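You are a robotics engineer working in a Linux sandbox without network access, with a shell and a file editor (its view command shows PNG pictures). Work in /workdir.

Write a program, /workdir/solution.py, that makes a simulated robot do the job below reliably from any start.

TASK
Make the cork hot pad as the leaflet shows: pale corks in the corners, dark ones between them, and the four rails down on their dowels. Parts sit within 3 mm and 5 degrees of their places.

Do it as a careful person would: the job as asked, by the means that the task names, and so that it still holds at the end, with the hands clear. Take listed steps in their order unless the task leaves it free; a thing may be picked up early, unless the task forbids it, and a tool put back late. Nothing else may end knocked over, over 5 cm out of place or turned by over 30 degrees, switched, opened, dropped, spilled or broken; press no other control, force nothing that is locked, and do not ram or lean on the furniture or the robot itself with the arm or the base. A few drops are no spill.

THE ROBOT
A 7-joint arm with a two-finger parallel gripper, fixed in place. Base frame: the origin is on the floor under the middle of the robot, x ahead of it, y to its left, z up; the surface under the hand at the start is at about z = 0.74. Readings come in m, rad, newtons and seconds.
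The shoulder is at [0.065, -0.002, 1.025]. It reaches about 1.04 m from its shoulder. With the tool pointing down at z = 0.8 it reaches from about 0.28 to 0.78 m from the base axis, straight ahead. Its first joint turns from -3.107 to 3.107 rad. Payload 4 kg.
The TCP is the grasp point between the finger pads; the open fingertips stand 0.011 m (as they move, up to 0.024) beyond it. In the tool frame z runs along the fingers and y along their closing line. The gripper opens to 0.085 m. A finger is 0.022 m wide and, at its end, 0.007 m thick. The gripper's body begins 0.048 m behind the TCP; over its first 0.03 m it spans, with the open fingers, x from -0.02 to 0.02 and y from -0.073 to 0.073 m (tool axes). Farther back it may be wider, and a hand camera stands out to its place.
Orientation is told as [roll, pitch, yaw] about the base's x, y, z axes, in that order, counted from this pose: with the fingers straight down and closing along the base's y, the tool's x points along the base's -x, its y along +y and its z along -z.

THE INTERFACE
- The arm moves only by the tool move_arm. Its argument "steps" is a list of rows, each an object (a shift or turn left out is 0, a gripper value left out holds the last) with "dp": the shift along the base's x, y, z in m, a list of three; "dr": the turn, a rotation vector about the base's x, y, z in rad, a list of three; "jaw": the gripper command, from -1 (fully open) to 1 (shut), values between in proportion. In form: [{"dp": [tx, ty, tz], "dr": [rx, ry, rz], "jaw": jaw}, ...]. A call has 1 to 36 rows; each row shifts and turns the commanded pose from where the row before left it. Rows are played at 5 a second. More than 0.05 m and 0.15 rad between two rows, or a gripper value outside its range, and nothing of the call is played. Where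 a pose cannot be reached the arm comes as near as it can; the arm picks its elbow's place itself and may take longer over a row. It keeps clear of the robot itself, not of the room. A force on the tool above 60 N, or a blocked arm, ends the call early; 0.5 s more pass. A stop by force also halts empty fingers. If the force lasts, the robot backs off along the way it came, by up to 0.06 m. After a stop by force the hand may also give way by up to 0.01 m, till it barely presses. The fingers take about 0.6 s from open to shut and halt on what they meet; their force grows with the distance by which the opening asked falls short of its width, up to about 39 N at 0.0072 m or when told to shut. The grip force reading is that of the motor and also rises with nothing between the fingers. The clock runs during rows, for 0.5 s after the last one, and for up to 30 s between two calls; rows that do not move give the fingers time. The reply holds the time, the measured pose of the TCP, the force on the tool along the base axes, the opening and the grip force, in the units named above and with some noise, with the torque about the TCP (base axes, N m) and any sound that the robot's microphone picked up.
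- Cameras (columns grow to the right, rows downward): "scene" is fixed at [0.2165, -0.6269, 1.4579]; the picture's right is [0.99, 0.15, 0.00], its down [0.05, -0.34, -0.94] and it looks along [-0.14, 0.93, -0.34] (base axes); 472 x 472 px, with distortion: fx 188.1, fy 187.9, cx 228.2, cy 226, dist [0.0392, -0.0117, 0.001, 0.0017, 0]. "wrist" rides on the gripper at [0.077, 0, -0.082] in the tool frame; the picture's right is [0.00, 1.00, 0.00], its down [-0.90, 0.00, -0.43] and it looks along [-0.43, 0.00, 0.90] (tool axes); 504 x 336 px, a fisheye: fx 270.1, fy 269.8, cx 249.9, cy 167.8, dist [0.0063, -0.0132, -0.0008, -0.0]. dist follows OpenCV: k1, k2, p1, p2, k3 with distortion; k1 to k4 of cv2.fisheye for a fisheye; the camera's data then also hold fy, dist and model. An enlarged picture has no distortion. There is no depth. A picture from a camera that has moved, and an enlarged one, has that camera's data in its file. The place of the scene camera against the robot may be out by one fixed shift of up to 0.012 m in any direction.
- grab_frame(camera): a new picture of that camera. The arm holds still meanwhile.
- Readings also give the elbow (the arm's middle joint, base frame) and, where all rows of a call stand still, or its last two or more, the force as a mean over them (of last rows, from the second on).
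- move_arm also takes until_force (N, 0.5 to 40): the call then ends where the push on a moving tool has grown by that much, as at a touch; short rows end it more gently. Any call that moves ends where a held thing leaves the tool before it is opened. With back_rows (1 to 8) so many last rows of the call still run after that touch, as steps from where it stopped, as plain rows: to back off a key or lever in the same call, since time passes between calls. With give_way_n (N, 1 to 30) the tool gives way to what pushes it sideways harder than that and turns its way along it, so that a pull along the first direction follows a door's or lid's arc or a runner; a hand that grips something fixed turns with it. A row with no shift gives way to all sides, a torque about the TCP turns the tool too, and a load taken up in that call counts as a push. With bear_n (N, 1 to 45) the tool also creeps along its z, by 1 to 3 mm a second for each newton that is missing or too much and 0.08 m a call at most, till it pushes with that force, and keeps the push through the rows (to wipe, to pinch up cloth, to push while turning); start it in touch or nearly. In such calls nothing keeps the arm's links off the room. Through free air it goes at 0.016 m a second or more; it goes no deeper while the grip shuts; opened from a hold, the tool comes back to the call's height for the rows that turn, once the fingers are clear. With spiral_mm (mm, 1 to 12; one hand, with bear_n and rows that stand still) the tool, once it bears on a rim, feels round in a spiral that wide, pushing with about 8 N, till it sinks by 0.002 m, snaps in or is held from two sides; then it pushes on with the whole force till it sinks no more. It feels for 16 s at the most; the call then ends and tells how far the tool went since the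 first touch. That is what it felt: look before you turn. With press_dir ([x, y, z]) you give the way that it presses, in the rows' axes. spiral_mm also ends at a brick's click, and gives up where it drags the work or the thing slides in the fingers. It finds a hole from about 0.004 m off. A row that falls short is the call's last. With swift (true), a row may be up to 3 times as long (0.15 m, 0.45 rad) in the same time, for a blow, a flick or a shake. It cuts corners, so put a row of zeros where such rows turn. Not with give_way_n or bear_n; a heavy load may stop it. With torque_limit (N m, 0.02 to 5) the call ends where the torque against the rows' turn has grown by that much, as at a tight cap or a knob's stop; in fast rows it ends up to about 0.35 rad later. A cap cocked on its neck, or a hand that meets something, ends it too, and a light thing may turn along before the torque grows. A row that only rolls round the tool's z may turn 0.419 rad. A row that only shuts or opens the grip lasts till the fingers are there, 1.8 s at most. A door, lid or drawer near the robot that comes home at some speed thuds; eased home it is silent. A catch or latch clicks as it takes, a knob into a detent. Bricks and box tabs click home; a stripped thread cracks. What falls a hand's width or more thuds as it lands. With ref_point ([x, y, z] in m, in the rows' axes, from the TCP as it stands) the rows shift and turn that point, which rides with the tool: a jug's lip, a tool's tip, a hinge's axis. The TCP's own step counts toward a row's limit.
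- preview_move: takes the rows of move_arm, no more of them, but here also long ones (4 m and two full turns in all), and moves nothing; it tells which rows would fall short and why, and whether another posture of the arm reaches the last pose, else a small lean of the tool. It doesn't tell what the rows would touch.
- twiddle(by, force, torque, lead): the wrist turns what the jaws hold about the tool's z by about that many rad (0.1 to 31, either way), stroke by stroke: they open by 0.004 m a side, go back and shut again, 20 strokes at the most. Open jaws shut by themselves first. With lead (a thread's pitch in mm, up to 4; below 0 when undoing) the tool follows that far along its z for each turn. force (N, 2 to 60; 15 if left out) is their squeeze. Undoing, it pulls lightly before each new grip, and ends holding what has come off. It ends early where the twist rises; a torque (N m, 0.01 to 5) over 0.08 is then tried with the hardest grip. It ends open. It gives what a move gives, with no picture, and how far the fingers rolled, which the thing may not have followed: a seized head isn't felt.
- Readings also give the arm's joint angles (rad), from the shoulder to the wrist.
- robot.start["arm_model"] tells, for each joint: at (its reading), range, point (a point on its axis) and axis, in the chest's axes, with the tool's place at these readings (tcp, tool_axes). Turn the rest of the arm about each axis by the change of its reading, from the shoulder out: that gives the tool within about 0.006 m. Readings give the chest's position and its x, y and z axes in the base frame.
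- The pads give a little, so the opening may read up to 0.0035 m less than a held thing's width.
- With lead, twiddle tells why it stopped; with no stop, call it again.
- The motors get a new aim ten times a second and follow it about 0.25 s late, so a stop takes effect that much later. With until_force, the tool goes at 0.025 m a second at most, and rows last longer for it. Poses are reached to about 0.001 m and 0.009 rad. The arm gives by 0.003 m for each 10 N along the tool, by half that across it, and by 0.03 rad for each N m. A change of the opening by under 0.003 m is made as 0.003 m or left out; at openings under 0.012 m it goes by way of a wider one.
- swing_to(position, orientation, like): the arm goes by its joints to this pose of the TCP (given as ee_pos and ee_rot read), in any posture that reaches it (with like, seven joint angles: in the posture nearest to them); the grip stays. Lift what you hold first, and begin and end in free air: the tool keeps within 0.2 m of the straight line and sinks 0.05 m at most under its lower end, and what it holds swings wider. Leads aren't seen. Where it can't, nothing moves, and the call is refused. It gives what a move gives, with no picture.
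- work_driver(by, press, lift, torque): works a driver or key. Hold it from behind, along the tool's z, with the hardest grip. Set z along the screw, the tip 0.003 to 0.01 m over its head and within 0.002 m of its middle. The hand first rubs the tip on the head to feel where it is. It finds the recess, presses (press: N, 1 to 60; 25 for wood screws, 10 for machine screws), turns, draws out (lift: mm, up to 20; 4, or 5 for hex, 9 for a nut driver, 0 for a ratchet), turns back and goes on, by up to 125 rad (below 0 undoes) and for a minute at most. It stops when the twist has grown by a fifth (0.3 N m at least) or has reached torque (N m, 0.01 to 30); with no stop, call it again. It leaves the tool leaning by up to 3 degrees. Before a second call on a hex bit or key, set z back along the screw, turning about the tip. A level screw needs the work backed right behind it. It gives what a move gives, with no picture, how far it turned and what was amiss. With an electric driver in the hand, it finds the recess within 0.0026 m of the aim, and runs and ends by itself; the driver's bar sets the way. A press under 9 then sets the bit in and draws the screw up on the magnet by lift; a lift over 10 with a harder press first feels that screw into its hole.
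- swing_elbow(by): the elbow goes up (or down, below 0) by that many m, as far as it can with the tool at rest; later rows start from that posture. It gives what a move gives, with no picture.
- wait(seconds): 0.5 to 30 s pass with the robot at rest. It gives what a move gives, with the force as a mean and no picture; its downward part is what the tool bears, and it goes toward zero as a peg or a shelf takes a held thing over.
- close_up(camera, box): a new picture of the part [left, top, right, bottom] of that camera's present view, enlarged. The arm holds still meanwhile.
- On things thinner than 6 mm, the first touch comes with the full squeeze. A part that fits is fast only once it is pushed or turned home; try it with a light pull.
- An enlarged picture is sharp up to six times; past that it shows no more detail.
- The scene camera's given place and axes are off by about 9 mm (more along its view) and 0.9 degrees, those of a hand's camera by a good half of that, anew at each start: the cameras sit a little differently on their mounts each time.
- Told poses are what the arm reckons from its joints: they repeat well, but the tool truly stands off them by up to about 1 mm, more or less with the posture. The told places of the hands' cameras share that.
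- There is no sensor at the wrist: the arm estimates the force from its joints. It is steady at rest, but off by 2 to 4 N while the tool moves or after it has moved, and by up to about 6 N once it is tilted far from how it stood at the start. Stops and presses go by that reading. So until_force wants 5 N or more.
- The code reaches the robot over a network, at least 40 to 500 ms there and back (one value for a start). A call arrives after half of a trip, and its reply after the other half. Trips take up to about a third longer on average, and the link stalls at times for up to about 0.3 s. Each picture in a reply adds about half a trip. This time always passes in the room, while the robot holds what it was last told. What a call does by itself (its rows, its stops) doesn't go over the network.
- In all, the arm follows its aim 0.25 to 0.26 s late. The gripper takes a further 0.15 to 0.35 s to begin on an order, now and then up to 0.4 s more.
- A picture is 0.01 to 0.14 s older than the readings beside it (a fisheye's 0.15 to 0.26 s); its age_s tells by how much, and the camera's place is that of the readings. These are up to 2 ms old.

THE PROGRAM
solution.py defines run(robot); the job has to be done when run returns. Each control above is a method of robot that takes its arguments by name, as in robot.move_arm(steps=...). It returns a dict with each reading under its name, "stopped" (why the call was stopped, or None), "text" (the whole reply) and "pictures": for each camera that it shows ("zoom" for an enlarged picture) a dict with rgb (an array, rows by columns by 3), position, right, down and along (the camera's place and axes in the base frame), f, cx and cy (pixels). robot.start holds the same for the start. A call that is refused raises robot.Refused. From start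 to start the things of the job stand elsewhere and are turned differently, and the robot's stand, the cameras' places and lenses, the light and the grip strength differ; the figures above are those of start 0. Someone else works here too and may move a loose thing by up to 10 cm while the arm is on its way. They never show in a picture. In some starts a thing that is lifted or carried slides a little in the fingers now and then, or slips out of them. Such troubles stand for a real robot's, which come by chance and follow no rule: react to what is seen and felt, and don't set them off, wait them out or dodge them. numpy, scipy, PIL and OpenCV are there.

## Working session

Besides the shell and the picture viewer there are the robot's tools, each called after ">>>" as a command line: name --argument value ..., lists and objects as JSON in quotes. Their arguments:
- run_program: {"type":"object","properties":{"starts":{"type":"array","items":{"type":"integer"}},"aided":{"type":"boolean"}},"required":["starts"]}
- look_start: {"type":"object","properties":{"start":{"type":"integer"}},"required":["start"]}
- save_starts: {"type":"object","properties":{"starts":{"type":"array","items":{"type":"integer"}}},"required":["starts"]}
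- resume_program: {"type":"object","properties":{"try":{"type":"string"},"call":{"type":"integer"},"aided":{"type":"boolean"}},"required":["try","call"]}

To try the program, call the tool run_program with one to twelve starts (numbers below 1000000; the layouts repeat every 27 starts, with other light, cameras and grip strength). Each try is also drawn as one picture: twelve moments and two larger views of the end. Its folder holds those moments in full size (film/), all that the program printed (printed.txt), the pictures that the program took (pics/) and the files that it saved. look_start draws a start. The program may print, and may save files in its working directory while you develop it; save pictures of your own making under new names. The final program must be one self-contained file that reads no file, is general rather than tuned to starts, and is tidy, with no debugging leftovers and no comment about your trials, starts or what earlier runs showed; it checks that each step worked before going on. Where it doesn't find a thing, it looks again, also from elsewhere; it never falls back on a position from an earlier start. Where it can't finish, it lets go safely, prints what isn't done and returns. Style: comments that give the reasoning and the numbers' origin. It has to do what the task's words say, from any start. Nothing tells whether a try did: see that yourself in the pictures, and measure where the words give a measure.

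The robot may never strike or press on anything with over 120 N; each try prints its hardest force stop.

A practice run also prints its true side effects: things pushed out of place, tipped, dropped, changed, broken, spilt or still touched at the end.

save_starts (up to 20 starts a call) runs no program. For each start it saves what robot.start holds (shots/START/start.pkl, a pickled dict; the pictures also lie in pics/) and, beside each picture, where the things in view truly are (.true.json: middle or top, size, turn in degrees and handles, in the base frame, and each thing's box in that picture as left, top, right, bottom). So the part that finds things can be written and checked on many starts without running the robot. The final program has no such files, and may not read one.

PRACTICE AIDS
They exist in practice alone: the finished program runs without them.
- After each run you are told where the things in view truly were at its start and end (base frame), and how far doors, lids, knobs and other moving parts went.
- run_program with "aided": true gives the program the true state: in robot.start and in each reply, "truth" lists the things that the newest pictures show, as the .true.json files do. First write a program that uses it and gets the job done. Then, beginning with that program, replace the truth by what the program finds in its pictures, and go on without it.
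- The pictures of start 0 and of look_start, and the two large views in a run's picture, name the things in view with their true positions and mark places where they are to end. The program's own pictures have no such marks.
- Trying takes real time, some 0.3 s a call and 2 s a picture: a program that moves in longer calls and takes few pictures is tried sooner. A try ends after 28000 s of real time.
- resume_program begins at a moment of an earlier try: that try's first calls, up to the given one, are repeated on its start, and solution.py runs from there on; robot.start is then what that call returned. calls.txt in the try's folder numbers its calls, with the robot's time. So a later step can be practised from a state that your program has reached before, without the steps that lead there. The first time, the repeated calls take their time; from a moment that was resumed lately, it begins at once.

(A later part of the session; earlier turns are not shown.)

View /workdir/v/m.png

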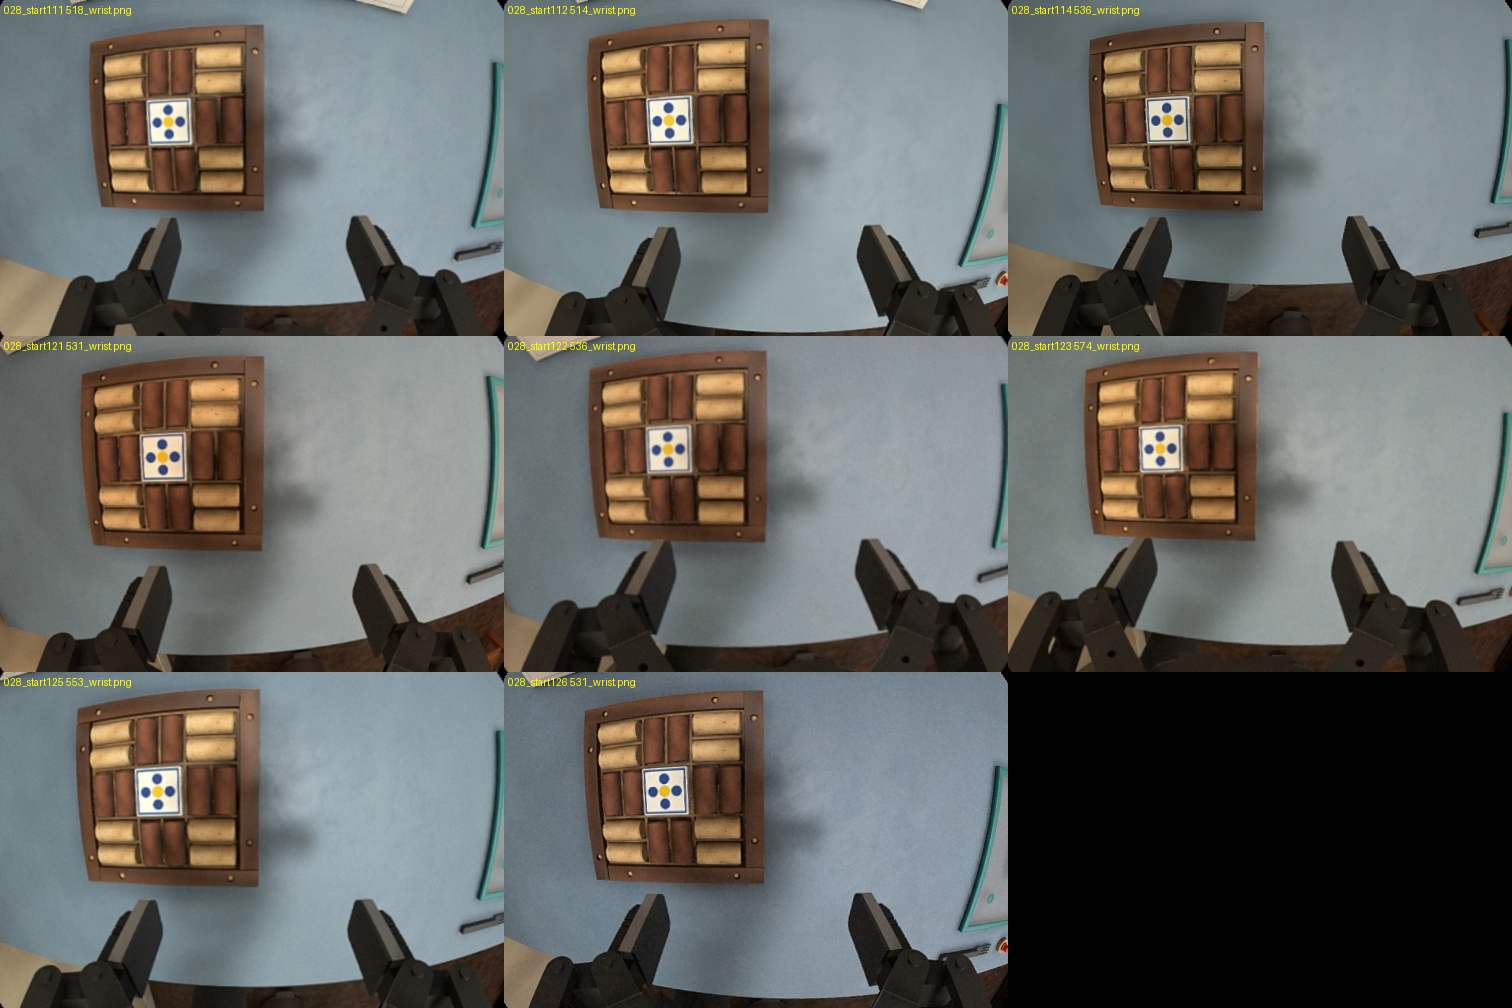

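```bash
cd /workdir && cp -r src src_v5 && cat src/a_head.py src/b_arm.py src/c_view.py
```

```text
"""Assemble the cork hot pad: sixteen corks into their pockets, four rails onto their dowels.

Everything is found with the wrist camera, whose mount is first calibrated on the base's centre
tile. Each part is looked at again just before it is taken, the base just before a part is set
down, and each part once more when it is in place. Lengths are in metres, angles in radians.
"""
from dataclasses import dataclass
from functools import partial
from itertools import product

import cv2
import numpy as np
from scipy.optimize import least_squares
from scipy.stats import siegelslopes

# ---- The kit, measured in enlarged pictures. Heights count from the table. The base's frame has
# ---- x along the pale corks, to the right, and y away from the robot.
PLATE_HALF, PLATE_TOP, PLATE_BEVEL = 0.098, 0.010, 0.00085
CELL, WALL, WALL_TOP = 0.052, 0.0025, 0.020
TILE_HALF, TILE_TOP, BORDER_HALF = 0.0235, 0.028, 0.02024
DOT_OFFSET, BLUE_DOT_R, YELLOW_DOT_R = 0.01245, 0.00525, 0.00577
DOWEL_R, DOWEL_TOP = 0.003, 0.024
CORK_LEN, CORK_R, CORK_BEVEL = 0.045, 0.0105, 0.001
RAIL_LEN, RAIL_W, RAIL_H, RAIL_BEVEL = 0.176, 0.018, 0.016, 0.0003
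HOLE_OFFSET, HOLE_R = 0.060, 0.0035
RAIL_SEAT = (0.009, -0.0885)      # middle of the front rail; the others follow as a pinwheel
LEAFLET_SLOPE = np.radians(27)    # it stands behind the base and leans back by about 30 degrees

# ---- The robot, from its data sheet.
TABLE_GUESS = 0.74                # only a first value; the calibration measures the table
DOWN = np.diag([-1.0, 1.0, -1.0])  # tool axes with the fingers straight down and yaw 0
UP = np.array([0.0, 0.0, 1.0])
CAMERA_AT = np.array([0.077, 0.0, -0.082])      # good for aiming it; its exact place is read
CAMERA_AXES = np.array([[0, 1, 0], [-0.9027, 0, -0.4303], [-0.4303, 0, 0.9027]]).T
MAX_OPENING = 0.085
FINGER_WIDTH = 0.022


class Trouble(Exception):
    """A step did not work and cannot be mended where it happened."""


class Dropped(Exception):
    """The held part has slipped out of the fingers."""


# ------------------------------------------------------------------------------------ geometry

def turn(vector):
    """Rotation matrix of a rotation vector."""
    return cv2.Rodrigues(np.asarray(vector, float))[0]


def turn_vector(matrix):
    """Rotation vector of a rotation by less than half a turn; exact for tiny ones too."""
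    skew = np.array([matrix[2, 1] - matrix[1, 2], matrix[0, 2] - matrix[2, 0],
                     matrix[1, 0] - matrix[0, 1]]) / 2
    sine = np.linalg.norm(skew)
    return skew if sine < 1e-9 else skew / sine * np.arctan2(sine, (np.trace(matrix) - 1) / 2)


def about_z(angle):
    return turn([0.0, 0.0, angle])


def heading(angle):
    return np.array([np.cos(angle), np.sin(angle), 0.0])


def unit(v):
    return v / np.maximum(np.linalg.norm(v, axis=-1, keepdims=True), 1e-12)


def wrap(angle, period=2 * np.pi):
    return (angle + period / 2) % period - period / 2


@dataclass(frozen=True)
class Pose:
    """A place p and axes R (as columns)."""
    p: np.ndarray
    R: np.ndarray

    @staticmethod
    def flat(p, yaw):
        return Pose(np.asarray(p, float), about_z(yaw))

    @property
    def yaw(self):
        return np.arctan2(self.R[1, 0], self.R[0, 0])

    def at(self, points):
        """Outer coordinates of points given in this frame."""
        return np.asarray(points, float) @ self.R.T + self.p

    def local(self, points):
        return (np.asarray(points, float) - self.p) @ self.R

    def __matmul__(self, other):
        return Pose(self.at(other.p), self.R @ other.R)

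    def inverse(self):
        return Pose(-self.p @ self.R, self.R.T)

    def shifted(self, by):
        return Pose(self.p + by, self.R)

    def raised(self, by):
        return self.shifted(UP * by)

    def swung(self, vector, about):
        """This pose turned by a rotation vector about a point."""
        rotation = turn(vector)
        return Pose(about + rotation @ (self.p - about), rotation @ self.R)

    def nudged(self, step):
        """This pose shifted by step[:3] and turned by step[3:], both in its own axes."""
        return self @ Pose(np.asarray(step[:3], float), turn(step[3:]))


def quarter_turn(quarters):
    return Pose.flat(np.zeros(3), quarters * np.pi / 2)


def tool_pose(p, yaw, lean=(0.0, 0.0, 0.0)):
    return Pose(np.asarray(p, float), turn(lean) @ about_z(yaw) @ DOWN)


def yaw_and_lean(pose):
    """Splits a tool's orientation into a yaw and a level rotation vector that follows it."""
    axis = np.cross(-UP, pose.R[:, 2])
    lean = unit(axis) * np.arctan2(np.linalg.norm(axis), -pose.R[2, 2])
    upright = turn(-lean) @ pose.R @ DOWN
    return np.arctan2(upright[1, 0], upright[0, 0]), lean


def tip_depth(opening):
    """How far the fingertips stand beyond the TCP. They swing on 57 mm links, from 11 mm when
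    open to 24 mm when shut; touching down at five openings bears this curve out to 0.3 mm."""
    return np.sqrt(0.05715 ** 2 - (opening / 2 - 0.0058) ** 2) - 0.0329


# ----------------------------------------------------------------------------------------- arm

class Arm:
    """Moves the tool between poses and keeps track of the pose last commanded."""

    REACH = 0.722            # shoulder to wrist; the stretched arm has 0.735
    DEAD_ZONE = np.radians(25)   # joint 7 ends where the camera faces the robot's own axis

    def __init__(self, robot):
        self.robot = robot
        self.model = {key: np.array(value) for key, value in robot.start["arm_model"].items()}
        self.chest = np.array(robot.start["chest position"])
        points = self.model["point"]
        self.shoulder = self.chest + [points[0][0], points[0][1], points[1][2]]
        self.hand_length = np.linalg.norm(self.model["tcp"] - points[5])
        self._read(robot.start)
        self.aim = self.pose
        self.settled = 0         # readings that the aim has followed since it was last in doubt

    def _read(self, reply):
        roll, pitch, yaw = reply["ee_rot"]
        rotation = about_z(yaw) @ turn([0, pitch, 0]) @ turn([roll, 0, 0]) @ DOWN
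        self.pose = Pose(np.array(reply["ee_pos"], float), rotation)
        self.joints = np.array(reply["joint angles"], float)
        self.opening = reply["opening"]
        self.force = np.array(reply.get("mean force", reply["ft_force"]), float)
        self.stopped = reply["stopped"]

    def wrist(self, pose):
        """The wrist's centre, seen from the shoulder."""
        return pose.p - self.hand_length * pose.R[:, 2] - self.shoulder

    def azimuth(self, point):
        return np.arctan2(point[1] - self.shoulder[1], point[0] - self.shoulder[0])

    def winding(self, pose):
        """The tool's yaw, unwrapped so that moving between two values never passes joint 7's end."""
        azimuth = self.azimuth(self.wrist(pose) + self.shoulder)
        return azimuth - (azimuth - yaw_and_lean(pose)[0]) % (2 * np.pi), azimuth

    def in_reach(self, pose):
        return 0.27 < np.linalg.norm(self.wrist(pose)) <= self.REACH

    def can_take(self, pose):
        yaw, azimuth = self.winding(pose)
        return self.in_reach(pose) and abs(wrap(yaw - azimuth)) > self.DEAD_ZONE

    def leaned_into_reach(self, pose, about):
        """The pose leaned toward the robot about a point, as little as needed; None if 0.7 rad won't do."""
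        axis = np.cross(heading(self.azimuth(about)), UP)
        return next(filter(self.in_reach, (pose.swung(axis * angle, about) for angle in np.arange(0, 0.7, 0.01))), None)

    def between(self, start, goal, step=0.04):
        """Poses along a straight move, one for each row; rows may turn 0.15 rad at most."""
        (yaw0, _), (yaw1, _) = self.winding(start), self.winding(goal)
        lean0, lean1 = yaw_and_lean(start)[1], yaw_and_lean(goal)[1]
        angle = abs(yaw1 - yaw0) + np.linalg.norm(lean1 - lean0)
        count = int(max(np.linalg.norm(goal.p - start.p) / step, angle / min(0.14, 5 * step))) + 1
        return [tool_pose(start.p + t * (goal.p - start.p), yaw0 + t * (yaw1 - yaw0),
                          lean0 + t * (lean1 - lean0)) for t in np.arange(1, count + 1) / count]

    def move(self, *goals, step=0.04, opening=None, rest=1, **guards):
        """Goes straight from goal to goal, then rests for some rows. True unless it was stopped."""
        poses = [self.aim]
        for goal in goals:
            poses += self.between(poses[-1], goal, step)
        poses += [poses[-1]] * rest
        rows = [{"dp": (b.p - a.p).tolist(), "dr": turn_vector(b.R @ a.R.T).tolist()}
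                for a, b in zip(poses, poses[1:])]
        if opening is not None:
            rows[0]["jaw"] = float(np.clip(1 - 2 * opening / MAX_OPENING, -1, 1))
        for first in range(0, len(rows), 36):
            self._read(self.robot.move_arm(steps=rows[first:first + 36], **guards))
            self.aim = poses[min(first + 36, len(rows))]
            if self.stopped or (not guards and np.linalg.norm(self.pose.p - self.aim.p) > 0.012):
                self.aim, self.settled = self.pose, 0
                self.stopped = self.stopped or "fell short"
                return False
        return True

    def settle(self):
        """Lets the reckoned aim follow the readings, in free air, so it cannot drift. Single ones
        scatter about it by 0.3 mm and a quarter of a degree; a stop leaves it up to 2 mm off."""
        self.settled += 1
        error = np.r_[self.aim.local(self.pose.p), turn_vector(self.aim.R.T @ self.pose.R)]
        self.aim = self.aim.nudged(max(0.2, 1 / self.settled) * error)

    def set_fingers(self, opening):
        """The fingers may start 0.75 s late and need up to 0.6 s; the reply comes 0.5 s after."""
        return self.move(opening=opening, rest=5)

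    def forward(self, joints):
        pose = Pose(np.zeros(3), np.eye(3))
        for axis, point, angle in zip(self.model["axis"], self.model["point"], joints - self.model["at"]):
            rotation = turn(unit(axis) * angle)
            pose = pose @ Pose(point - rotation @ point, rotation)
        return (pose @ Pose(self.model["tcp"], self.model["tool_axes"].T)).shifted(self.chest)

    def swing(self, goal):
        """Goes by the joints into the plain elbow-up posture at goal. For free air only."""
        yaw, azimuth = self.winding(goal)

        def miss(joints):
            pose = self.forward(joints)
            return np.r_[pose.p - goal.p, 0.3 * (pose.R - goal.R).ravel(), 0.01 * joints[2]]

        like = least_squares(miss, [azimuth, 0.6, 0, 1.3, 0, 1.2, np.pi + yaw - azimuth]).x
        r = goal.R @ DOWN
        angles = [np.arctan2(r[2, 1], r[2, 2]), -np.arcsin(r[2, 0]), np.arctan2(r[1, 0], r[0, 0])]
        self._read(self.robot.swing_to(position=goal.p.tolist(), like=like.tolist(),
                                       orientation=[float(a) for a in angles]))
        self.aim = self.pose if self.stopped else goal

    def raise_elbow(self):
        """Turning the tool lets the elbow wander sideways; this brings it back on top."""
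        if abs(self.joints[2]) > 0.6:
            try:
                self._read(self.robot.swing_elbow(by=0.2))
            except self.robot.Refused:
                pass

# -------------------------------------------------------------------------------------- shapes

def box_corners(half_x, half_y, low, high):
    return np.array([[x, y, z] for x in (-half_x, half_x) for y in (-half_y, half_y) for z in (low, high)])


def circle(radius, centre=(0.0, 0.0, 0.0), count=20):
    """Corners of a level circle, anticlockwise from above."""
    return np.array([heading(a) for a in np.arange(count) * 2 * np.pi / count]) * radius + centre


def level_grid(xs, ys):
    """Points on the plane z = 0, with a row for each y."""
    return np.stack(np.meshgrid(xs, ys, [0.0]), -1)[:, :, 0]


def box_distance(points, half):
    """Distance from a box about the origin, in as many dimensions as half has; below 0 inside."""
    excess = np.abs(points) - half
    return np.linalg.norm(np.maximum(excess, 0), axis=-1) + np.minimum(excess.max(-1), 0)


@dataclass(frozen=True, eq=False)
class Shape:
    """A convex body about its middle, long along x."""
    half: np.ndarray
    corners: np.ndarray
    is_round: bool = False

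    @staticmethod
    def block(length, width, height, bevel=0.0):
        half = np.array([length, width, height]) / 2
        return Shape(half, np.vstack([box_corners(x, y, -z, z) for x, y, z in half - bevel * (1 - np.eye(3))]))

    def half_height(self, y):
        return np.sqrt(self.half[2] ** 2 - self.is_round * y ** 2)

    def distance(self, points):
        if self.is_round:
            return box_distance(np.stack([points[..., 0], np.hypot(points[..., 1], points[..., 2])], -1),
                                self.half[:2])
        return box_distance(points, self.half)


CORK = Shape(np.array([CORK_LEN / 2, CORK_R, CORK_R]),
             np.vstack([circle(CORK_R - inset, (0, 0, end * (CORK_LEN / 2 - CORK_BEVEL + inset)), 24)
                        for end in (-1, 1) for inset in (0, CORK_BEVEL)])[:, ::-1], is_round=True)
RAIL = Shape.block(RAIL_LEN, RAIL_W, RAIL_H, RAIL_BEVEL)
PLATE = Shape.block(2 * PLATE_HALF, 2 * PLATE_HALF, PLATE_TOP, PLATE_BEVEL)


@dataclass(eq=False)
class Part:
    kind: str                # "pale", "dark" or "rail"
    pose: Pose
    failures: int = 0
    astray: bool = False     # it lies on the base or against it

    @property
    def shape(self):
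        return RAIL if self.kind == "rail" else CORK

    @property
    def body(self):
        return self.shape, self.pose

    def spine(self):
        """Points along its middle line."""
        return self.pose.at(np.linspace(-0.8, 0.8, 17)[:, None] * [self.shape.half[0], 0, 0])

    def misfit(self, pose):
        """How far its ends are from where they would be at pose, whichever way round."""
        ends = np.array([[1, 0, 0], [-1, 0, 0]]) * self.shape.half[0]
        return min(np.linalg.norm(self.pose.at(ends) - pose.at(way * ends), axis=1).max() for way in (1, -1))

    def overlaps(self, other):
        return (self.shape.distance(self.pose.local(other.spine())) < 0.002).mean() > 0.2


def pocket(cell_x, cell_y, side):
    """A seated cork. Pale ones lie along x in the corners, dark ones along y between them."""
    middle = np.array([cell_x * CELL, cell_y * CELL, PLATE_TOP + CORK_R])
    if cell_x and cell_y:
        return Part("pale", Pose.flat(middle + [0, side * CELL / 4, 0], 0.0))
    return Part("dark", Pose.flat(middle + [side * CELL / 4, 0, 0], np.pi / 2))


# In the leaflet's order: the left corners, the right ones, then left, front, back and right.
POCKETS = [pocket(x, y, side) for x, y in ((-1, 1), (-1, -1), (1, 1), (1, -1), (-1, 0), (0, -1), (0, 1), (1, 0))
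           for side in (1, -1)]
# Likewise the rails: front, back, left, right.
RAIL_SEATS = [Part("rail", quarter_turn(quarters) @ Pose.flat([*RAIL_SEAT, PLATE_TOP + RAIL_H / 2], 0.0))
              for quarters in (0, 2, 3, 1)]
SEATS = POCKETS + RAIL_SEATS


def upright(half, top, at=(0.0, 0.0)):
    """A square block that stands on the table, as a (shape, pose) pair in the base's frame."""
    return Shape.block(2 * half, 2 * half, top), Pose.flat([at[0], at[1], top / 2], 0.0)


TILE = upright(TILE_HALF, TILE_TOP)
# The base as blocks: the plate, the walled field, the tile and the eight dowels.
BASE_BLOCKS = [upright(PLATE_HALF, PLATE_TOP), upright(1.5 * CELL + WALL / 2, WALL_TOP), TILE] + [
    upright(DOWEL_R, DOWEL_TOP, seat.pose.at([end * HOLE_OFFSET, 0, 0])) for seat in RAIL_SEATS for end in (-1, 1)]


def finger_sections(opening):
    """Four corners for each cross-section of the two fingers, from the tip back, in tool axes.
    The sizes are traced from the fingers' outline in the wrist picture."""
    inner, tip = opening / 2, tip_depth(opening)
    # Behind the tip; inner and outer face, from the pad; half width.
    sections = [(0.0, 0.0, 0.007, 0.011), (0.008, 0.0, 0.008, 0.011), (0.009, 0.0, 0.016, 0.011),
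                (0.038, 0.0, 0.020, 0.011), (0.044, -0.002, 0.028, 0.02), (0.072, -0.002, 0.036, 0.02)]
    return np.array([[[(x, side * (inner + y), tip - back) for x in (-half, half) for y in (near, far)]
                      for back, near, far, half in sections] for side in (-1, 1)])


# -------------------------------------------------------------------------------------- camera

class View:
    """A wrist picture with its geometry. camera_at is the camera's told place in the tool, and
    mount corrects that place and the told axes."""

    def __init__(self, picture, camera_at, mount, opening):
        rgb = np.asarray(picture["rgb"])
        axes = np.array([picture["right"], picture["down"], picture["along"]], float).T
        u, _, vt = np.linalg.svd(axes)
        self.told = Pose(np.array(picture["position"], float), u @ vt)
        self.camera = self.told.nudged(mount)
        # The arm may still creep after its last reply, so the tool is taken from the camera.
        self.tool = self.told @ Pose(camera_at, CAMERA_AXES).inverse()
        self.focal = np.array([picture["f"], picture.get("fy", picture["f"])], float)
        self.centre = np.array([picture["cx"], picture["cy"]], float)
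        self.fisheye = np.array(picture["dist"], float) if picture.get("model") == "fisheye" else None
        self.image = cv2.GaussianBlur(rgb.astype(np.float32), (0, 0), 0.7)
        self.clear = np.pad(np.ones(np.array(rgb.shape[:2]) - 4, np.uint8), 2)
        for finger in finger_sections(opening):
            for piece in zip(finger, finger[1:]):
                self.cover(self.clear, self.tool.at(np.vstack(piece)), 0.001)
        # The table is the bluest large surface, and every part is warmer. Red less blue, weighted
        # to give 0 on the table, shows the parts but not their shadows.
        colours = self.image[(self.clear > 0) & (self.image.sum(2) > 120)]
        ratio = colours[:, 0] / (colours[:, 2] + 1) if len(colours) else np.ones(1)
        self.warm = np.array([1.0, 0.0, -np.median(ratio[ratio <= 1.15 * np.percentile(ratio, 6)])])

    def project(self, points, camera=None):
        """Pixels of points (of any leading shape)."""
        v = (camera or self.camera).local(points)
        if self.fisheye is None:
            return v[..., :2] / np.maximum(v[..., 2:], 1e-3) * self.focal + self.centre
        radius = np.maximum(np.hypot(v[..., 0], v[..., 1]), 1e-9)
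        angle = np.minimum(np.arctan2(radius, v[..., 2]), 1.5)
        angle = angle * np.polyval(np.r_[self.fisheye[::-1], 1.0], angle ** 2)
        return v[..., :2] * (angle / radius)[..., None] * self.focal + self.centre

    def colours(self, pixels):
        return self._sample(self.image, pixels, cv2.INTER_LINEAR)

    def is_warm(self, colours):
        """A rail under a sheen is the least warm part, with a fifth more red than the table."""
        return colours @ self.warm > 0.13 * colours[..., 0] + 2

    def shows(self, pixels, clear=None):
        """Which pixels lie in the picture with nothing in front of them."""
        return self._sample(self.clear if clear is None else clear, pixels, cv2.INTER_NEAREST) > 0

    @staticmethod
    def _sample(image, pixels, method):
        grid = pixels.reshape(len(pixels), -1, 2).astype(np.float32)
        return cv2.remap(image, grid, None, method).reshape(pixels.shape[:-1] + image.shape[2:])

    def rim(self, corners):
        """Which corners of a convex body make its outline, anticlockwise as seen."""
        v = self.camera.local(corners)
        flat = v[:, :2] / np.maximum(v[:, 2:], 1e-3)
        return cv2.convexHull((1000 * flat).astype(np.float32), clockwise=True, returnPoints=False).ravel()

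    def cover(self, mask, corners, margin):
        """Blanks a convex body, and a margin round it, in a mask of this picture's size."""
        outline = np.round(self.project(along_loop(corners[self.rim(corners)], 0.01, True)[0]))
        outline = [outline.clip(-3000, 3000).astype(np.int32)]
        width = 2 * margin * self.focal[0] / np.linalg.norm(corners.mean(0) - self.camera.p)
        cv2.fillPoly(mask, outline, 0)
        cv2.polylines(mask, outline, True, 0, int(width) + 1)

    def without(self, bodies, margin=0.001):
        """The mask of what is clear, less these (shape, pose) pairs."""
        mask = self.clear.copy()
        for shape, pose in bodies:
            self.cover(mask, pose.at(shape.corners), margin)
        return mask


def along_loop(corners, spacing, with_corners=False):
    """Evenly spaced points round a closed polygon, and its direction at each."""
    sides = np.roll(corners, -1, 0) - corners
    starts = np.r_[0, np.cumsum(np.linalg.norm(sides, axis=1))]
    marks = np.arange(spacing / 2, starts[-1], spacing)
    if with_corners:
        marks = np.union1d(marks, starts[:-1])
    side = np.searchsorted(starts, marks, "right") - 1
    directions = unit(sides[side])
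    return corners[side] + directions * (marks - starts[side])[:, None], directions
```

```bash
cd /workdir && cat src/d_fit.py src/e_parts.py
```

```text
# ------------------------------------------------------------------------------ fitting by edges

LIGHT = np.full(3, 1 / 3)            # colour weights that rise with brightness
RED, BLUE = np.eye(3)[[0, 2]]
LEVEL = [0, 1, 5]                    # what a thing lying flat may change: x, y and its yaw


def edge_loop(corners, spacing, weights):
    """Rows of point, direction and colour weights; the weighted colour is higher inside the loop."""
    points, directions = along_loop(corners, spacing)
    return np.hstack([points, directions, np.tile(weights, (len(points), 1))])


def outline(view, pose, corners, spacing, weights):
    return edge_loop(corners[view.rim(pose.at(corners))], spacing, weights)


# Blue print is dark in the red channel, yellow print in the blue one.
DOT_EDGES = np.vstack([edge_loop(circle(BLUE_DOT_R, at, 40), 0.002, -RED) for at in circle(DOT_OFFSET, UP * TILE_TOP, 4)]
                      + [edge_loop(circle(YELLOW_DOT_R, UP * TILE_TOP, 40), 0.002, -BLUE)])
BORDER_EDGES = edge_loop(circle(BORDER_HALF * np.sqrt(2), UP * TILE_TOP, 4) @ about_z(np.pi / 4), 0.004, RED)
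HOLE_EDGES = np.vstack([edge_loop(circle(HOLE_R, (end * HOLE_OFFSET, 0, RAIL_H / 2), 40), 0.001, -LIGHT)
                        for end in (-1, 1)])
PLATE_CORNERS = PLATE.corners + UP * PLATE_TOP / 2
PLATE_FACE = circle((PLATE_HALF - PLATE_BEVEL / 2) * np.sqrt(2), UP * (PLATE_TOP - PLATE_BEVEL / 2), 4) @ about_z(np.pi / 4)


def plate_edges(view, pose, plate=PLATE_CORNERS):
    return outline(view, pose, plate, 0.004, view.warm)


def base_edges(view, pose, plate=PLATE_CORNERS, border=BORDER_EDGES):
    return np.vstack([plate_edges(view, pose, plate), DOT_EDGES, border])


def cork_edges(view, pose):
    return outline(view, pose, CORK.corners, 0.002, view.warm)


def rail_edges(view, pose):
    return np.vstack([outline(view, pose, RAIL.corners, 0.003, view.warm * [0.7, 1, 1]), HOLE_EDGES])


def toppled_rail_edges(view, pose):
    """A rail on its side is higher than wide, and shows no holes from above."""
    corners = RAIL.corners[:, [0, 2, 1]] + UP * (RAIL_W - RAIL_H) / 2
    return outline(view, pose, corners, 0.003, view.warm * [0.7, 1, 1])


class Trace:
    """Where a model's edges really lie in a picture, searched within reach across each edge."""

    MIN_STEP = 2.0           # grey levels a pixel; the grain of the smoothed picture is below 1

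    def __init__(self, view, pose, edges, reach, clear=None):
        here = view.project(pose.at(edges[:, :3]))
        ahead = unit(view.project(pose.at(edges[:, :3] + 1e-4 * edges[:, 3:6])) - here)
        outward = ahead[:, ::-1] * [-1, 1]
        scale = view.focal[0] / np.linalg.norm(pose.at(edges[:, :3]) - view.camera.p, axis=1)
        span = np.maximum(reach * scale, 1.5)
        offsets = np.linspace(-1, 1, 25) * span[:, None]
        line = here[:, None] + offsets[..., None] * outward[:, None]
        before, after = view.colours(line - 0.75 * outward[:, None]), view.colours(line + 0.75 * outward[:, None])
        drop = ((before - after) * edges[:, None, 6:]).sum(-1) / 1.5
        visible = view.shows(line, clear)
        drop[~visible] = 0
        rows, best = np.arange(len(edges)), drop.argmax(1).clip(1, 23)
        left, peak, right = (drop[rows, best + k] for k in (-1, 0, 1))
        found = (visible[:, 12] & visible[rows, best - 1] & visible[rows, best + 1]
                 & (peak > self.MIN_STEP) & (peak >= np.maximum(left, right)))
        shift = offsets[rows, best] + span / 24 * (right - left) / np.maximum(2 * peak - left - right, 1e-6)
        self.view, self.visible, self.total = view, visible[:, 12].sum(), len(edges)
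        self.points = edges[found, :3]
        self.pixels = (here + shift[:, None] * outward)[found]
        self.normals = (outward / scale[:, None])[found]

    def misses(self, pose, camera=None):
        """How far each found edge point lies from the model's, in metres."""
        return ((self.view.project(pose.at(self.points), camera) - self.pixels) * self.normals).sum(1)

    def support(self, pose, within):
        """The share of the visible edge points that were found where the model has them."""
        return (np.abs(self.misses(pose)) < within).sum() / max(self.visible, 1)

    def firmness(self, pose, within, size):
        """How many edge points, in effect, hold the pose against its least resisted level move."""
        misses = self.misses(pose)
        steps = 1e-4 * np.eye(6)[LEVEL] / [[1], [1], [size]]
        slopes = np.array([self.misses(pose.nudged(step)) - misses for step in steps])[:, np.abs(misses) < within]
        return np.linalg.eigvalsh(slopes @ slopes.T)[0] / 1e-8


def fit(view, pose, edges_of, reaches, free=LEVEL, clear=None):
    """Draws a pose onto its edges, searching ever closer. Gives the pose and its last trace."""
    def stepped(values):
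        step = np.zeros(6)
        step[free] = values
        return pose.nudged(step)

    for reach in reaches:
        trace = Trace(view, pose, edges_of(view, pose), reach, clear)
        # The weak pull toward no change only settles what the picture leaves open.
        pose = stepped(least_squares(
            lambda x: np.r_[trace.misses(stepped(x)), x * np.where(np.array(free) < 3, 0.1, 0.003)] / reach,
            np.zeros(len(free)), loss="cauchy", f_scale=0.2, x_scale=0.001, max_nfev=15).x)
    return pose, trace


# ------------------------------------------------------------------------ searching by template

class Chart:
    """A picture redrawn from above on a level plane, as a mask of what is warmer than the table."""

    def __init__(self, view, height, step, clear=None, slant=1.3):
        self.step = step
        radius = slant * (view.camera.p[2] - height)
        ticks = np.arange(-radius, radius, step)
        grid = level_grid(ticks, ticks)
        self.points = grid + [*view.camera.p[:2], height]
        pixels = view.project(self.points)
        self.known = (view.shows(pixels, clear) & (np.linalg.norm(grid, axis=-1) < radius)).astype(np.float32)
        self.warm = self.known * view.is_warm(view.colours(pixels))

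    def candidates(self, shape, angles, least, count):
        """Poses at which the shape is warm within and has table round it, the best first."""
        band = 0.009
        size = int((np.hypot(*shape.half[:2]) + band) / self.step) + 1
        ticks = np.arange(-size, size + 1) * self.step
        grid = level_grid(ticks, ticks)
        best, best_angle = np.zeros_like(self.warm), np.zeros_like(self.warm)
        for angle in angles:
            distance = box_distance((grid @ about_z(angle))[..., :2], shape.half[:2])
            # Seen aslant a body looks larger, so the band counts more the farther out it is.
            score = (self._mean(distance < 0, 0.0) - self._mean(distance.clip(0) * (distance < band), 1.0))
            best_angle[score > best] = angle
            best = np.maximum(best, score)
        window = np.ones([2 * int(min(shape.half[1], 0.03) / self.step) + 1] * 2, np.uint8)
        peaks = np.argwhere((best > least) & (best >= cv2.dilate(best, window)))
        peaks = sorted(map(tuple, peaks), key=lambda at: -best[at])
        return [Pose.flat(self.points[at], best_angle[at]) for at in peaks[:count]]

    def _mean(self, weights, unseen):
        kernel = (weights / weights.sum()).astype(np.float32)
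        warm, known = (cv2.filter2D(layer, -1, kernel, borderType=cv2.BORDER_CONSTANT)
                       for layer in (self.warm, self.known))
        return np.where(known > 0.5, warm / np.maximum(known, 0.5), unseen)


# ----------------------------------------------------------------------------- finding the base

def search_base(view, table, clear=None):
    """The base anywhere in a picture, to a few millimetres; or None."""
    chart = Chart(view, table + PLATE_TOP / 2, 0.003, clear, slant=1.6)
    for guess in chart.candidates(PLATE, np.radians(np.arange(0, 90, 3)), 0.4, 3):
        # Its height is left free, to take up the error in the camera's place.
        pose, trace = fit(view, guess.raised(-PLATE_TOP / 2), plate_edges, (0.015, 0.01, 0.006, 0.003),
                          LEVEL + [2], clear)
        if trace.support(pose, 0.002) > 0.65 and trace.visible > 0.5 * trace.total and abs(pose.p[2] - table) < 0.03:
            return pose
    return None


def fit_base(view, guess, clear):
    """The base from a guess that is within 4 mm. Gives it with its trace and its support. Where
    the plate's side is in sight, its lower edge stands out if it is lit and its upper edge if not,
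    so both are tried; in doubt, the one nearer to the guess wins."""
    fits = []
    for plate in (PLATE_CORNERS, PLATE_FACE):
        # A wide search would mix the tile's printed border up with the tile's own rim.
        pose, _ = fit(view, guess, partial(base_edges, plate=plate, border=BORDER_EDGES[:0]), (0.004, 0.002), clear=clear)
        pose, trace = fit(view, pose, partial(base_edges, plate=plate), (0.0015, 0.001), clear=clear)
        fits.append((pose, trace, trace.support(pose, 0.0008)))
    return max(fits, key=lambda found: found[2] - 50 * np.linalg.norm(found[0].p - guess.p))


def calibrate(views, base):
    """The camera's mount and the base, with the table's height, that agree with all views.
    Also gives the least support that any view lends them."""
    mount = np.zeros(6)
    poses = [fit(view, base, plate_edges, (0.02, 0.012, 0.006, 0.003), LEVEL + [2])[0] for view in views]
    for reach in (0.003, 0.003, 0.0015, 0.001, 0.001):
        traces = [Trace(view, pose, base_edges(view, pose), reach) for view, pose in zip(views, poses)]

        def misses(x):
            pose = base.nudged(np.r_[x[6:9], 0, 0, x[9]])
            return np.concatenate([t.misses(pose, t.view.told.nudged(x[:6])) for t in traces] + [0.02 * x[:6]]) / reach

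        x = least_squares(misses, np.r_[mount, np.zeros(4)], loss="soft_l1", f_scale=0.2, x_scale=0.001).x
        mount, base = x[:6], base.nudged(np.r_[x[6:9], 0, 0, x[9]])
        poses = [base] * len(views)
        for view in views:
            view.camera = view.told.nudged(mount)
    return mount, base, min(trace.support(base, 0.0007) for trace in traces)


def divider_contrast(view, base):
    """How much brighter than their sides the pockets' dividing walls look, were this the base."""
    run = np.linspace(-0.015, 0.015, 11)[:, None]
    contrast = []
    for seat in POCKETS[::2]:
        cell, pose = np.round(seat.pose.p / CELL) * CELL + UP * WALL_TOP, base @ seat.pose
        line = base.at(cell) + run * pose.R[:, 0]
        left, top, right = (view.colours(view.project(line + k * WALL * pose.R[:, 1])) @ LIGHT for k in (-1, 0, 1))
        contrast.append(np.mean((2 * top - left - right) / (top + 1)))
    return np.mean(contrast)
# ------------------------------------------------------------------------------ finding the parts

def facing_colour(view, pose):
    """Median colour along the side of a cork that faces the camera."""
    middle = unit(pose.local(view.camera.p) * [0, 1, 1]) * CORK_R
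    points = np.linspace(-0.012, 0.012, 9)[:, None] * [1, 0, 0] + middle
    return np.median(view.colours(view.project(pose.at(points))), 0)


def shade_of(view, pose):
    """Green over red is about 0.6 on a dark cork and 0.8 on a pale one, once the colour cast is
    taken out (the table's red over blue is 0.9 in neutral light). Greyer things are no corks."""
    red, green, _ = facing_colour(view, pose)
    ratio = green / (red + 1e-6) * np.sqrt(-view.warm[2] / 0.9)
    return "dark" if ratio < 0.68 else "pale" if ratio < 0.9 else None


def far_hole(view, pose):
    """How far along a held rail its far hole seems to lie from where it belongs. The camera sees
    only that hole's unlit wall, so it is a black spot in any light."""
    end = -np.sign(pose.local(view.camera.p)[0]) * HOLE_OFFSET
    shifts = np.arange(-0.02, 0.02, 0.0002)
    light = view.colours(view.project(pose.at(shifts[:, None] * [1, 0, 0] + [end, 0, RAIL_H / 2]))) @ LIGHT
    weights = np.maximum((light.min() + np.median(light)) / 2 - light, 0) + 1e-9
    return np.average(shifts, weights=weights)


def fit_part(view, guess, edges_of, clear, within=0.0013):
    """The pose near a guess, with its trace; the trace is None unless most edges are there."""
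    pose, trace = fit(view, guess, edges_of, (0.006, 0.004, 0.0025), clear=clear)
    return pose, trace if trace.support(pose, within) > 0.7 and trace.visible > 0.75 * trace.total else None


def confirm_cork(view, guess, clear):
    pose, trace = fit_part(view, guess, cork_edges, clear)
    shade = trace and shade_of(view, pose)
    return shade and Part(shade, pose)


def confirm_rail(view, guess, clear):
    """A rail's long sides fit anywhere along it, so a hole has to be there too, or both ends,
    which have six edge points each."""
    pose, trace = fit_part(view, guess, rail_edges, clear)
    if trace and Trace(view, pose, HOLE_EDGES, 0.002, clear).support(pose, 0.001) > 0.4:
        return Part("rail", pose)
    pose, trace = fit_part(view, guess, toppled_rail_edges, clear, 0.002)
    return Part("rail", pose) if trace and trace.firmness(pose, 0.0013, RAIL_LEN / 2) > 8 else None


def spot_parts(view, table, hidden):
    """The corks and rails that lie on the table in this picture, outside the hidden bodies."""
    parts = []
    for shape, confirm, step, least in ((RAIL, confirm_rail, 4, 0.5), (CORK, confirm_cork, 12, 0.4)):
        clear = view.without(hidden + [part.body for part in parts], 0.002)
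        chart = Chart(view, table + shape.half[2], 0.002, clear, slant=1.1)
        for guess in chart.candidates(shape, np.radians(np.arange(0, 180, step)), least, 24):
            part = confirm(view, guess, clear)
            if part and not any(other.overlaps(part) for other in parts):
                parts.append(part)
    return parts


# ---------------------------------------------------------------------------- finding the room

def bare_table(views, frame, xs, ys):
    """On a grid in a frame, with a row for each y: what any view shows, and shows as bare table."""
    grid = frame.at(level_grid(xs, ys))
    known = bare = np.zeros(grid.shape[:2], bool)
    for view in views:
        pixels = view.project(grid)
        colours, shown = view.colours(pixels), view.shows(pixels)
        known, bare = known | shown, bare | (shown & ~view.is_warm(colours) & (colours[..., 2] > 50))
    return known, cv2.morphologyEx(bare.astype(np.uint8), cv2.MORPH_OPEN, np.ones((5, 5))) > 0


def table_border(views, frame, across):
    """Where the table is seen to end along a frame's x axis, as a pose whose x axis points back
    onto it; None if that is out of sight."""
    out = np.arange(0.1, 0.75, 0.003)
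    known, bare = bare_table(views, frame, out, across)
    last = out[len(out) - 1 - bare[:, ::-1].argmax(1)]
    ends = bare.any(1) & ((known & (out > last[:, None])).sum(1) > 35)
    if ends.mean() < 0.5:
        return None
    slope, offset = siegelslopes(last[ends], across[ends])
    return frame @ Pose.flat([offset, 0, 0], np.pi - np.arctan(slope))


def find_leaflet(views, base):
    """The leaflet behind the base, as a block that leans back from its lower edge; or None. That
    edge is where the table begins to be covered for longer than by a cork."""
    frame, out, across = base @ quarter_turn(1), np.arange(0.1, 0.4, 0.003), np.arange(-0.12, 0.12, 0.003)
    covered = ~bare_table(views, frame, out, across)[1]
    begins = np.lib.stride_tricks.sliding_window_view(covered, 22, axis=1).all(2)
    if begins.any(1).mean() < 0.5:
        return None
    slope, offset = siegelslopes(out[begins.argmax(1)][begins.any(1)], across[begins.any(1)])
    edge = frame @ Pose.flat([offset, 0, 0], -np.arctan(slope))
    across = np.arange(-0.5, 0.5, 0.003)
    beside = across[bare_table(views, edge, np.arange(0.009, 0.027, 0.003), across)[1].all(1)]
    right, left = beside[beside < 0].max(initial=-0.5), beside[beside > 0].min(initial=0.5)
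    leaning = edge.nudged([0, (left + right) / 2, 0, 0, LEAFLET_SLOPE, 0])
    return Shape.block(0.3, left - right + 0.01, 0.5), leaning.nudged([0.15, 0, 0.15, 0, 0, 0])


# -------------------------------------------------------------------- finding what has changed

PLAN_HALF, PLAN_STEP = 0.24, 0.001
PLAN = level_grid(*[np.arange(-PLAN_HALF, PLAN_HALF, PLAN_STEP)] * 2) + UP * WALL_TOP     # in the base's frame


def read_plan(layer, points):
    spots = (points[..., :2] + PLAN_HALF) / PLAN_STEP
    return cv2.remap(layer, spots.astype(np.float32), None, cv2.INTER_LINEAR)


def relief(seated):
    """The height of what a fallen part can come to rest on, all over the plan."""
    floors = [(Shape.block(CELL - WALL, CELL / 2 - WALL, 0.0), seat.pose.raised(-CORK_R)) for seat in POCKETS]
    heights = np.zeros(PLAN.shape[:2], np.float32)
    for shape, pose in BASE_BLOCKS + floors + [part.body for part in seated]:
        local = pose.local(PLAN)
        inside = box_distance(local[..., :2], shape.half[:2]) < 0
        heights[inside] = pose.p[2] + shape.half_height(local[inside][:, 1])
    return heights


class Change:
    """What is new on and round the base between two pictures from the same place, each given with
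    the base's pose. The map is 1 where something new is, somewhat below 0 where nothing is, and
    0 where the pictures cannot tell. Grain changes a colour by 2 %, and a shadow darkens all
    three channels alike, by up to half."""

    def __init__(self, before, after, known):
        (old_view, old_base), (view, base) = before, after
        old_pixels, pixels = old_view.project(old_base.at(PLAN)), view.project(base.at(PLAN))
        shown = old_view.shows(old_pixels) & view.shows(pixels, view.without(known, 0.002))
        colours = view.colours(pixels)
        old, new = np.log(old_view.colours(old_pixels) + 15), np.log(colours + 15)
        new -= np.median((new - old)[shown], 0)
        window = np.ones((3, 3), np.uint8)
        step = new - np.clip(new, cv2.erode(old, window), cv2.dilate(old, window))
        shadow = np.clip(-step.mean(2), 0, 0.6)
        evidence = np.abs(step + shadow[..., None]).max(2) / 0.07 + np.minimum(shadow / 0.2, 0.35)
        share = np.minimum(evidence, 1) * view.is_warm(colours)
        self.map = cv2.GaussianBlur((shown * (1.4 * share - 0.4)).astype(np.float32), (0, 0), 1.5)
        self.eye = base.local(view.camera.p)

    def at(self, points):
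        """The map's value along the line of sight through each point."""
        return read_plan(self.map, self.eye + (points - self.eye) * (WALL_TOP - self.eye[2])
                         / (points[..., 2:] - self.eye[2]))


def explain_change(changes, shape, heights):
    """The pose, in the base's frame, at which a part at rest on the relief covers most of what is
    new in all views, and how well it does. The search starts from many poses over the new spots
    and breeds the best of them, with ever smaller changes."""
    spots = PLAN[changes[0].map > 0.6]
    if len(spots) < 100:
        return None, 0.0
    length, width = shape.half[:2]
    along, across = np.arange(0.001 - length, length, 0.002), np.linspace(-0.9, 0.9, 7) * width
    underside = level_grid(along, across).reshape(-1, 3)
    body = np.vstack([circle(radius * width, UP * x, 8)[:, ::-1] for radius in (0.4, 0.9)
                      for x in np.linspace(-0.95, 0.95, 12) * length])
    slopes = np.tan(np.linspace(-1, 1, 41) * (0.55 if shape.is_round else 0.25))

    def placed(points, middles, axes):
        side = unit(np.cross(UP, axes))
        return middles[:, None] + points @ np.stack([axes, side, np.cross(axes, side)], 1)

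    def rested(guesses):
        """Each x, y and yaw with the slope that lets its middle sink lowest."""
        middles, axes = guesses * [1, 1, 0], np.stack([np.cos(guesses[:, 2]), np.sin(guesses[:, 2]), 0 * guesses[:, 2]], 1)
        ground = read_plan(heights, placed(underside, middles, axes)).reshape(len(guesses), len(across), -1)
        needed = (ground + shape.half_height(across)[:, None]).max(1)
        levels = (needed[:, None] - slopes[:, None] * along).max(2) + 0.001 * np.abs(slopes)
        middles[:, 2], axes[:, 2] = levels.min(1), slopes[levels.argmin(1)]
        return middles, unit(axes)

    random = np.random.default_rng(0)
    guesses = random.choice(spots, 1500) * [1, 1, 0] + random.uniform(0, np.pi, (1500, 1)) * UP
    for spread in np.geomspace(0.006, 0.0005, 10):
        middles, axes = rested(guesses)
        scores = np.mean([change.at(placed(body, middles, axes)).mean(1) for change in changes], 0)
        best = np.argsort(-scores)[:40]
        guesses = guesses[best.repeat(20)] + random.normal(size=(800, 3)) * spread / [1, 1, length]
    x, y, z = axes[best[0]]
    return Pose(middles[best[0]], about_z(np.arctan2(y, x)) @ turn([0, -np.arcsin(z), 0])), scores[best[0]]
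```

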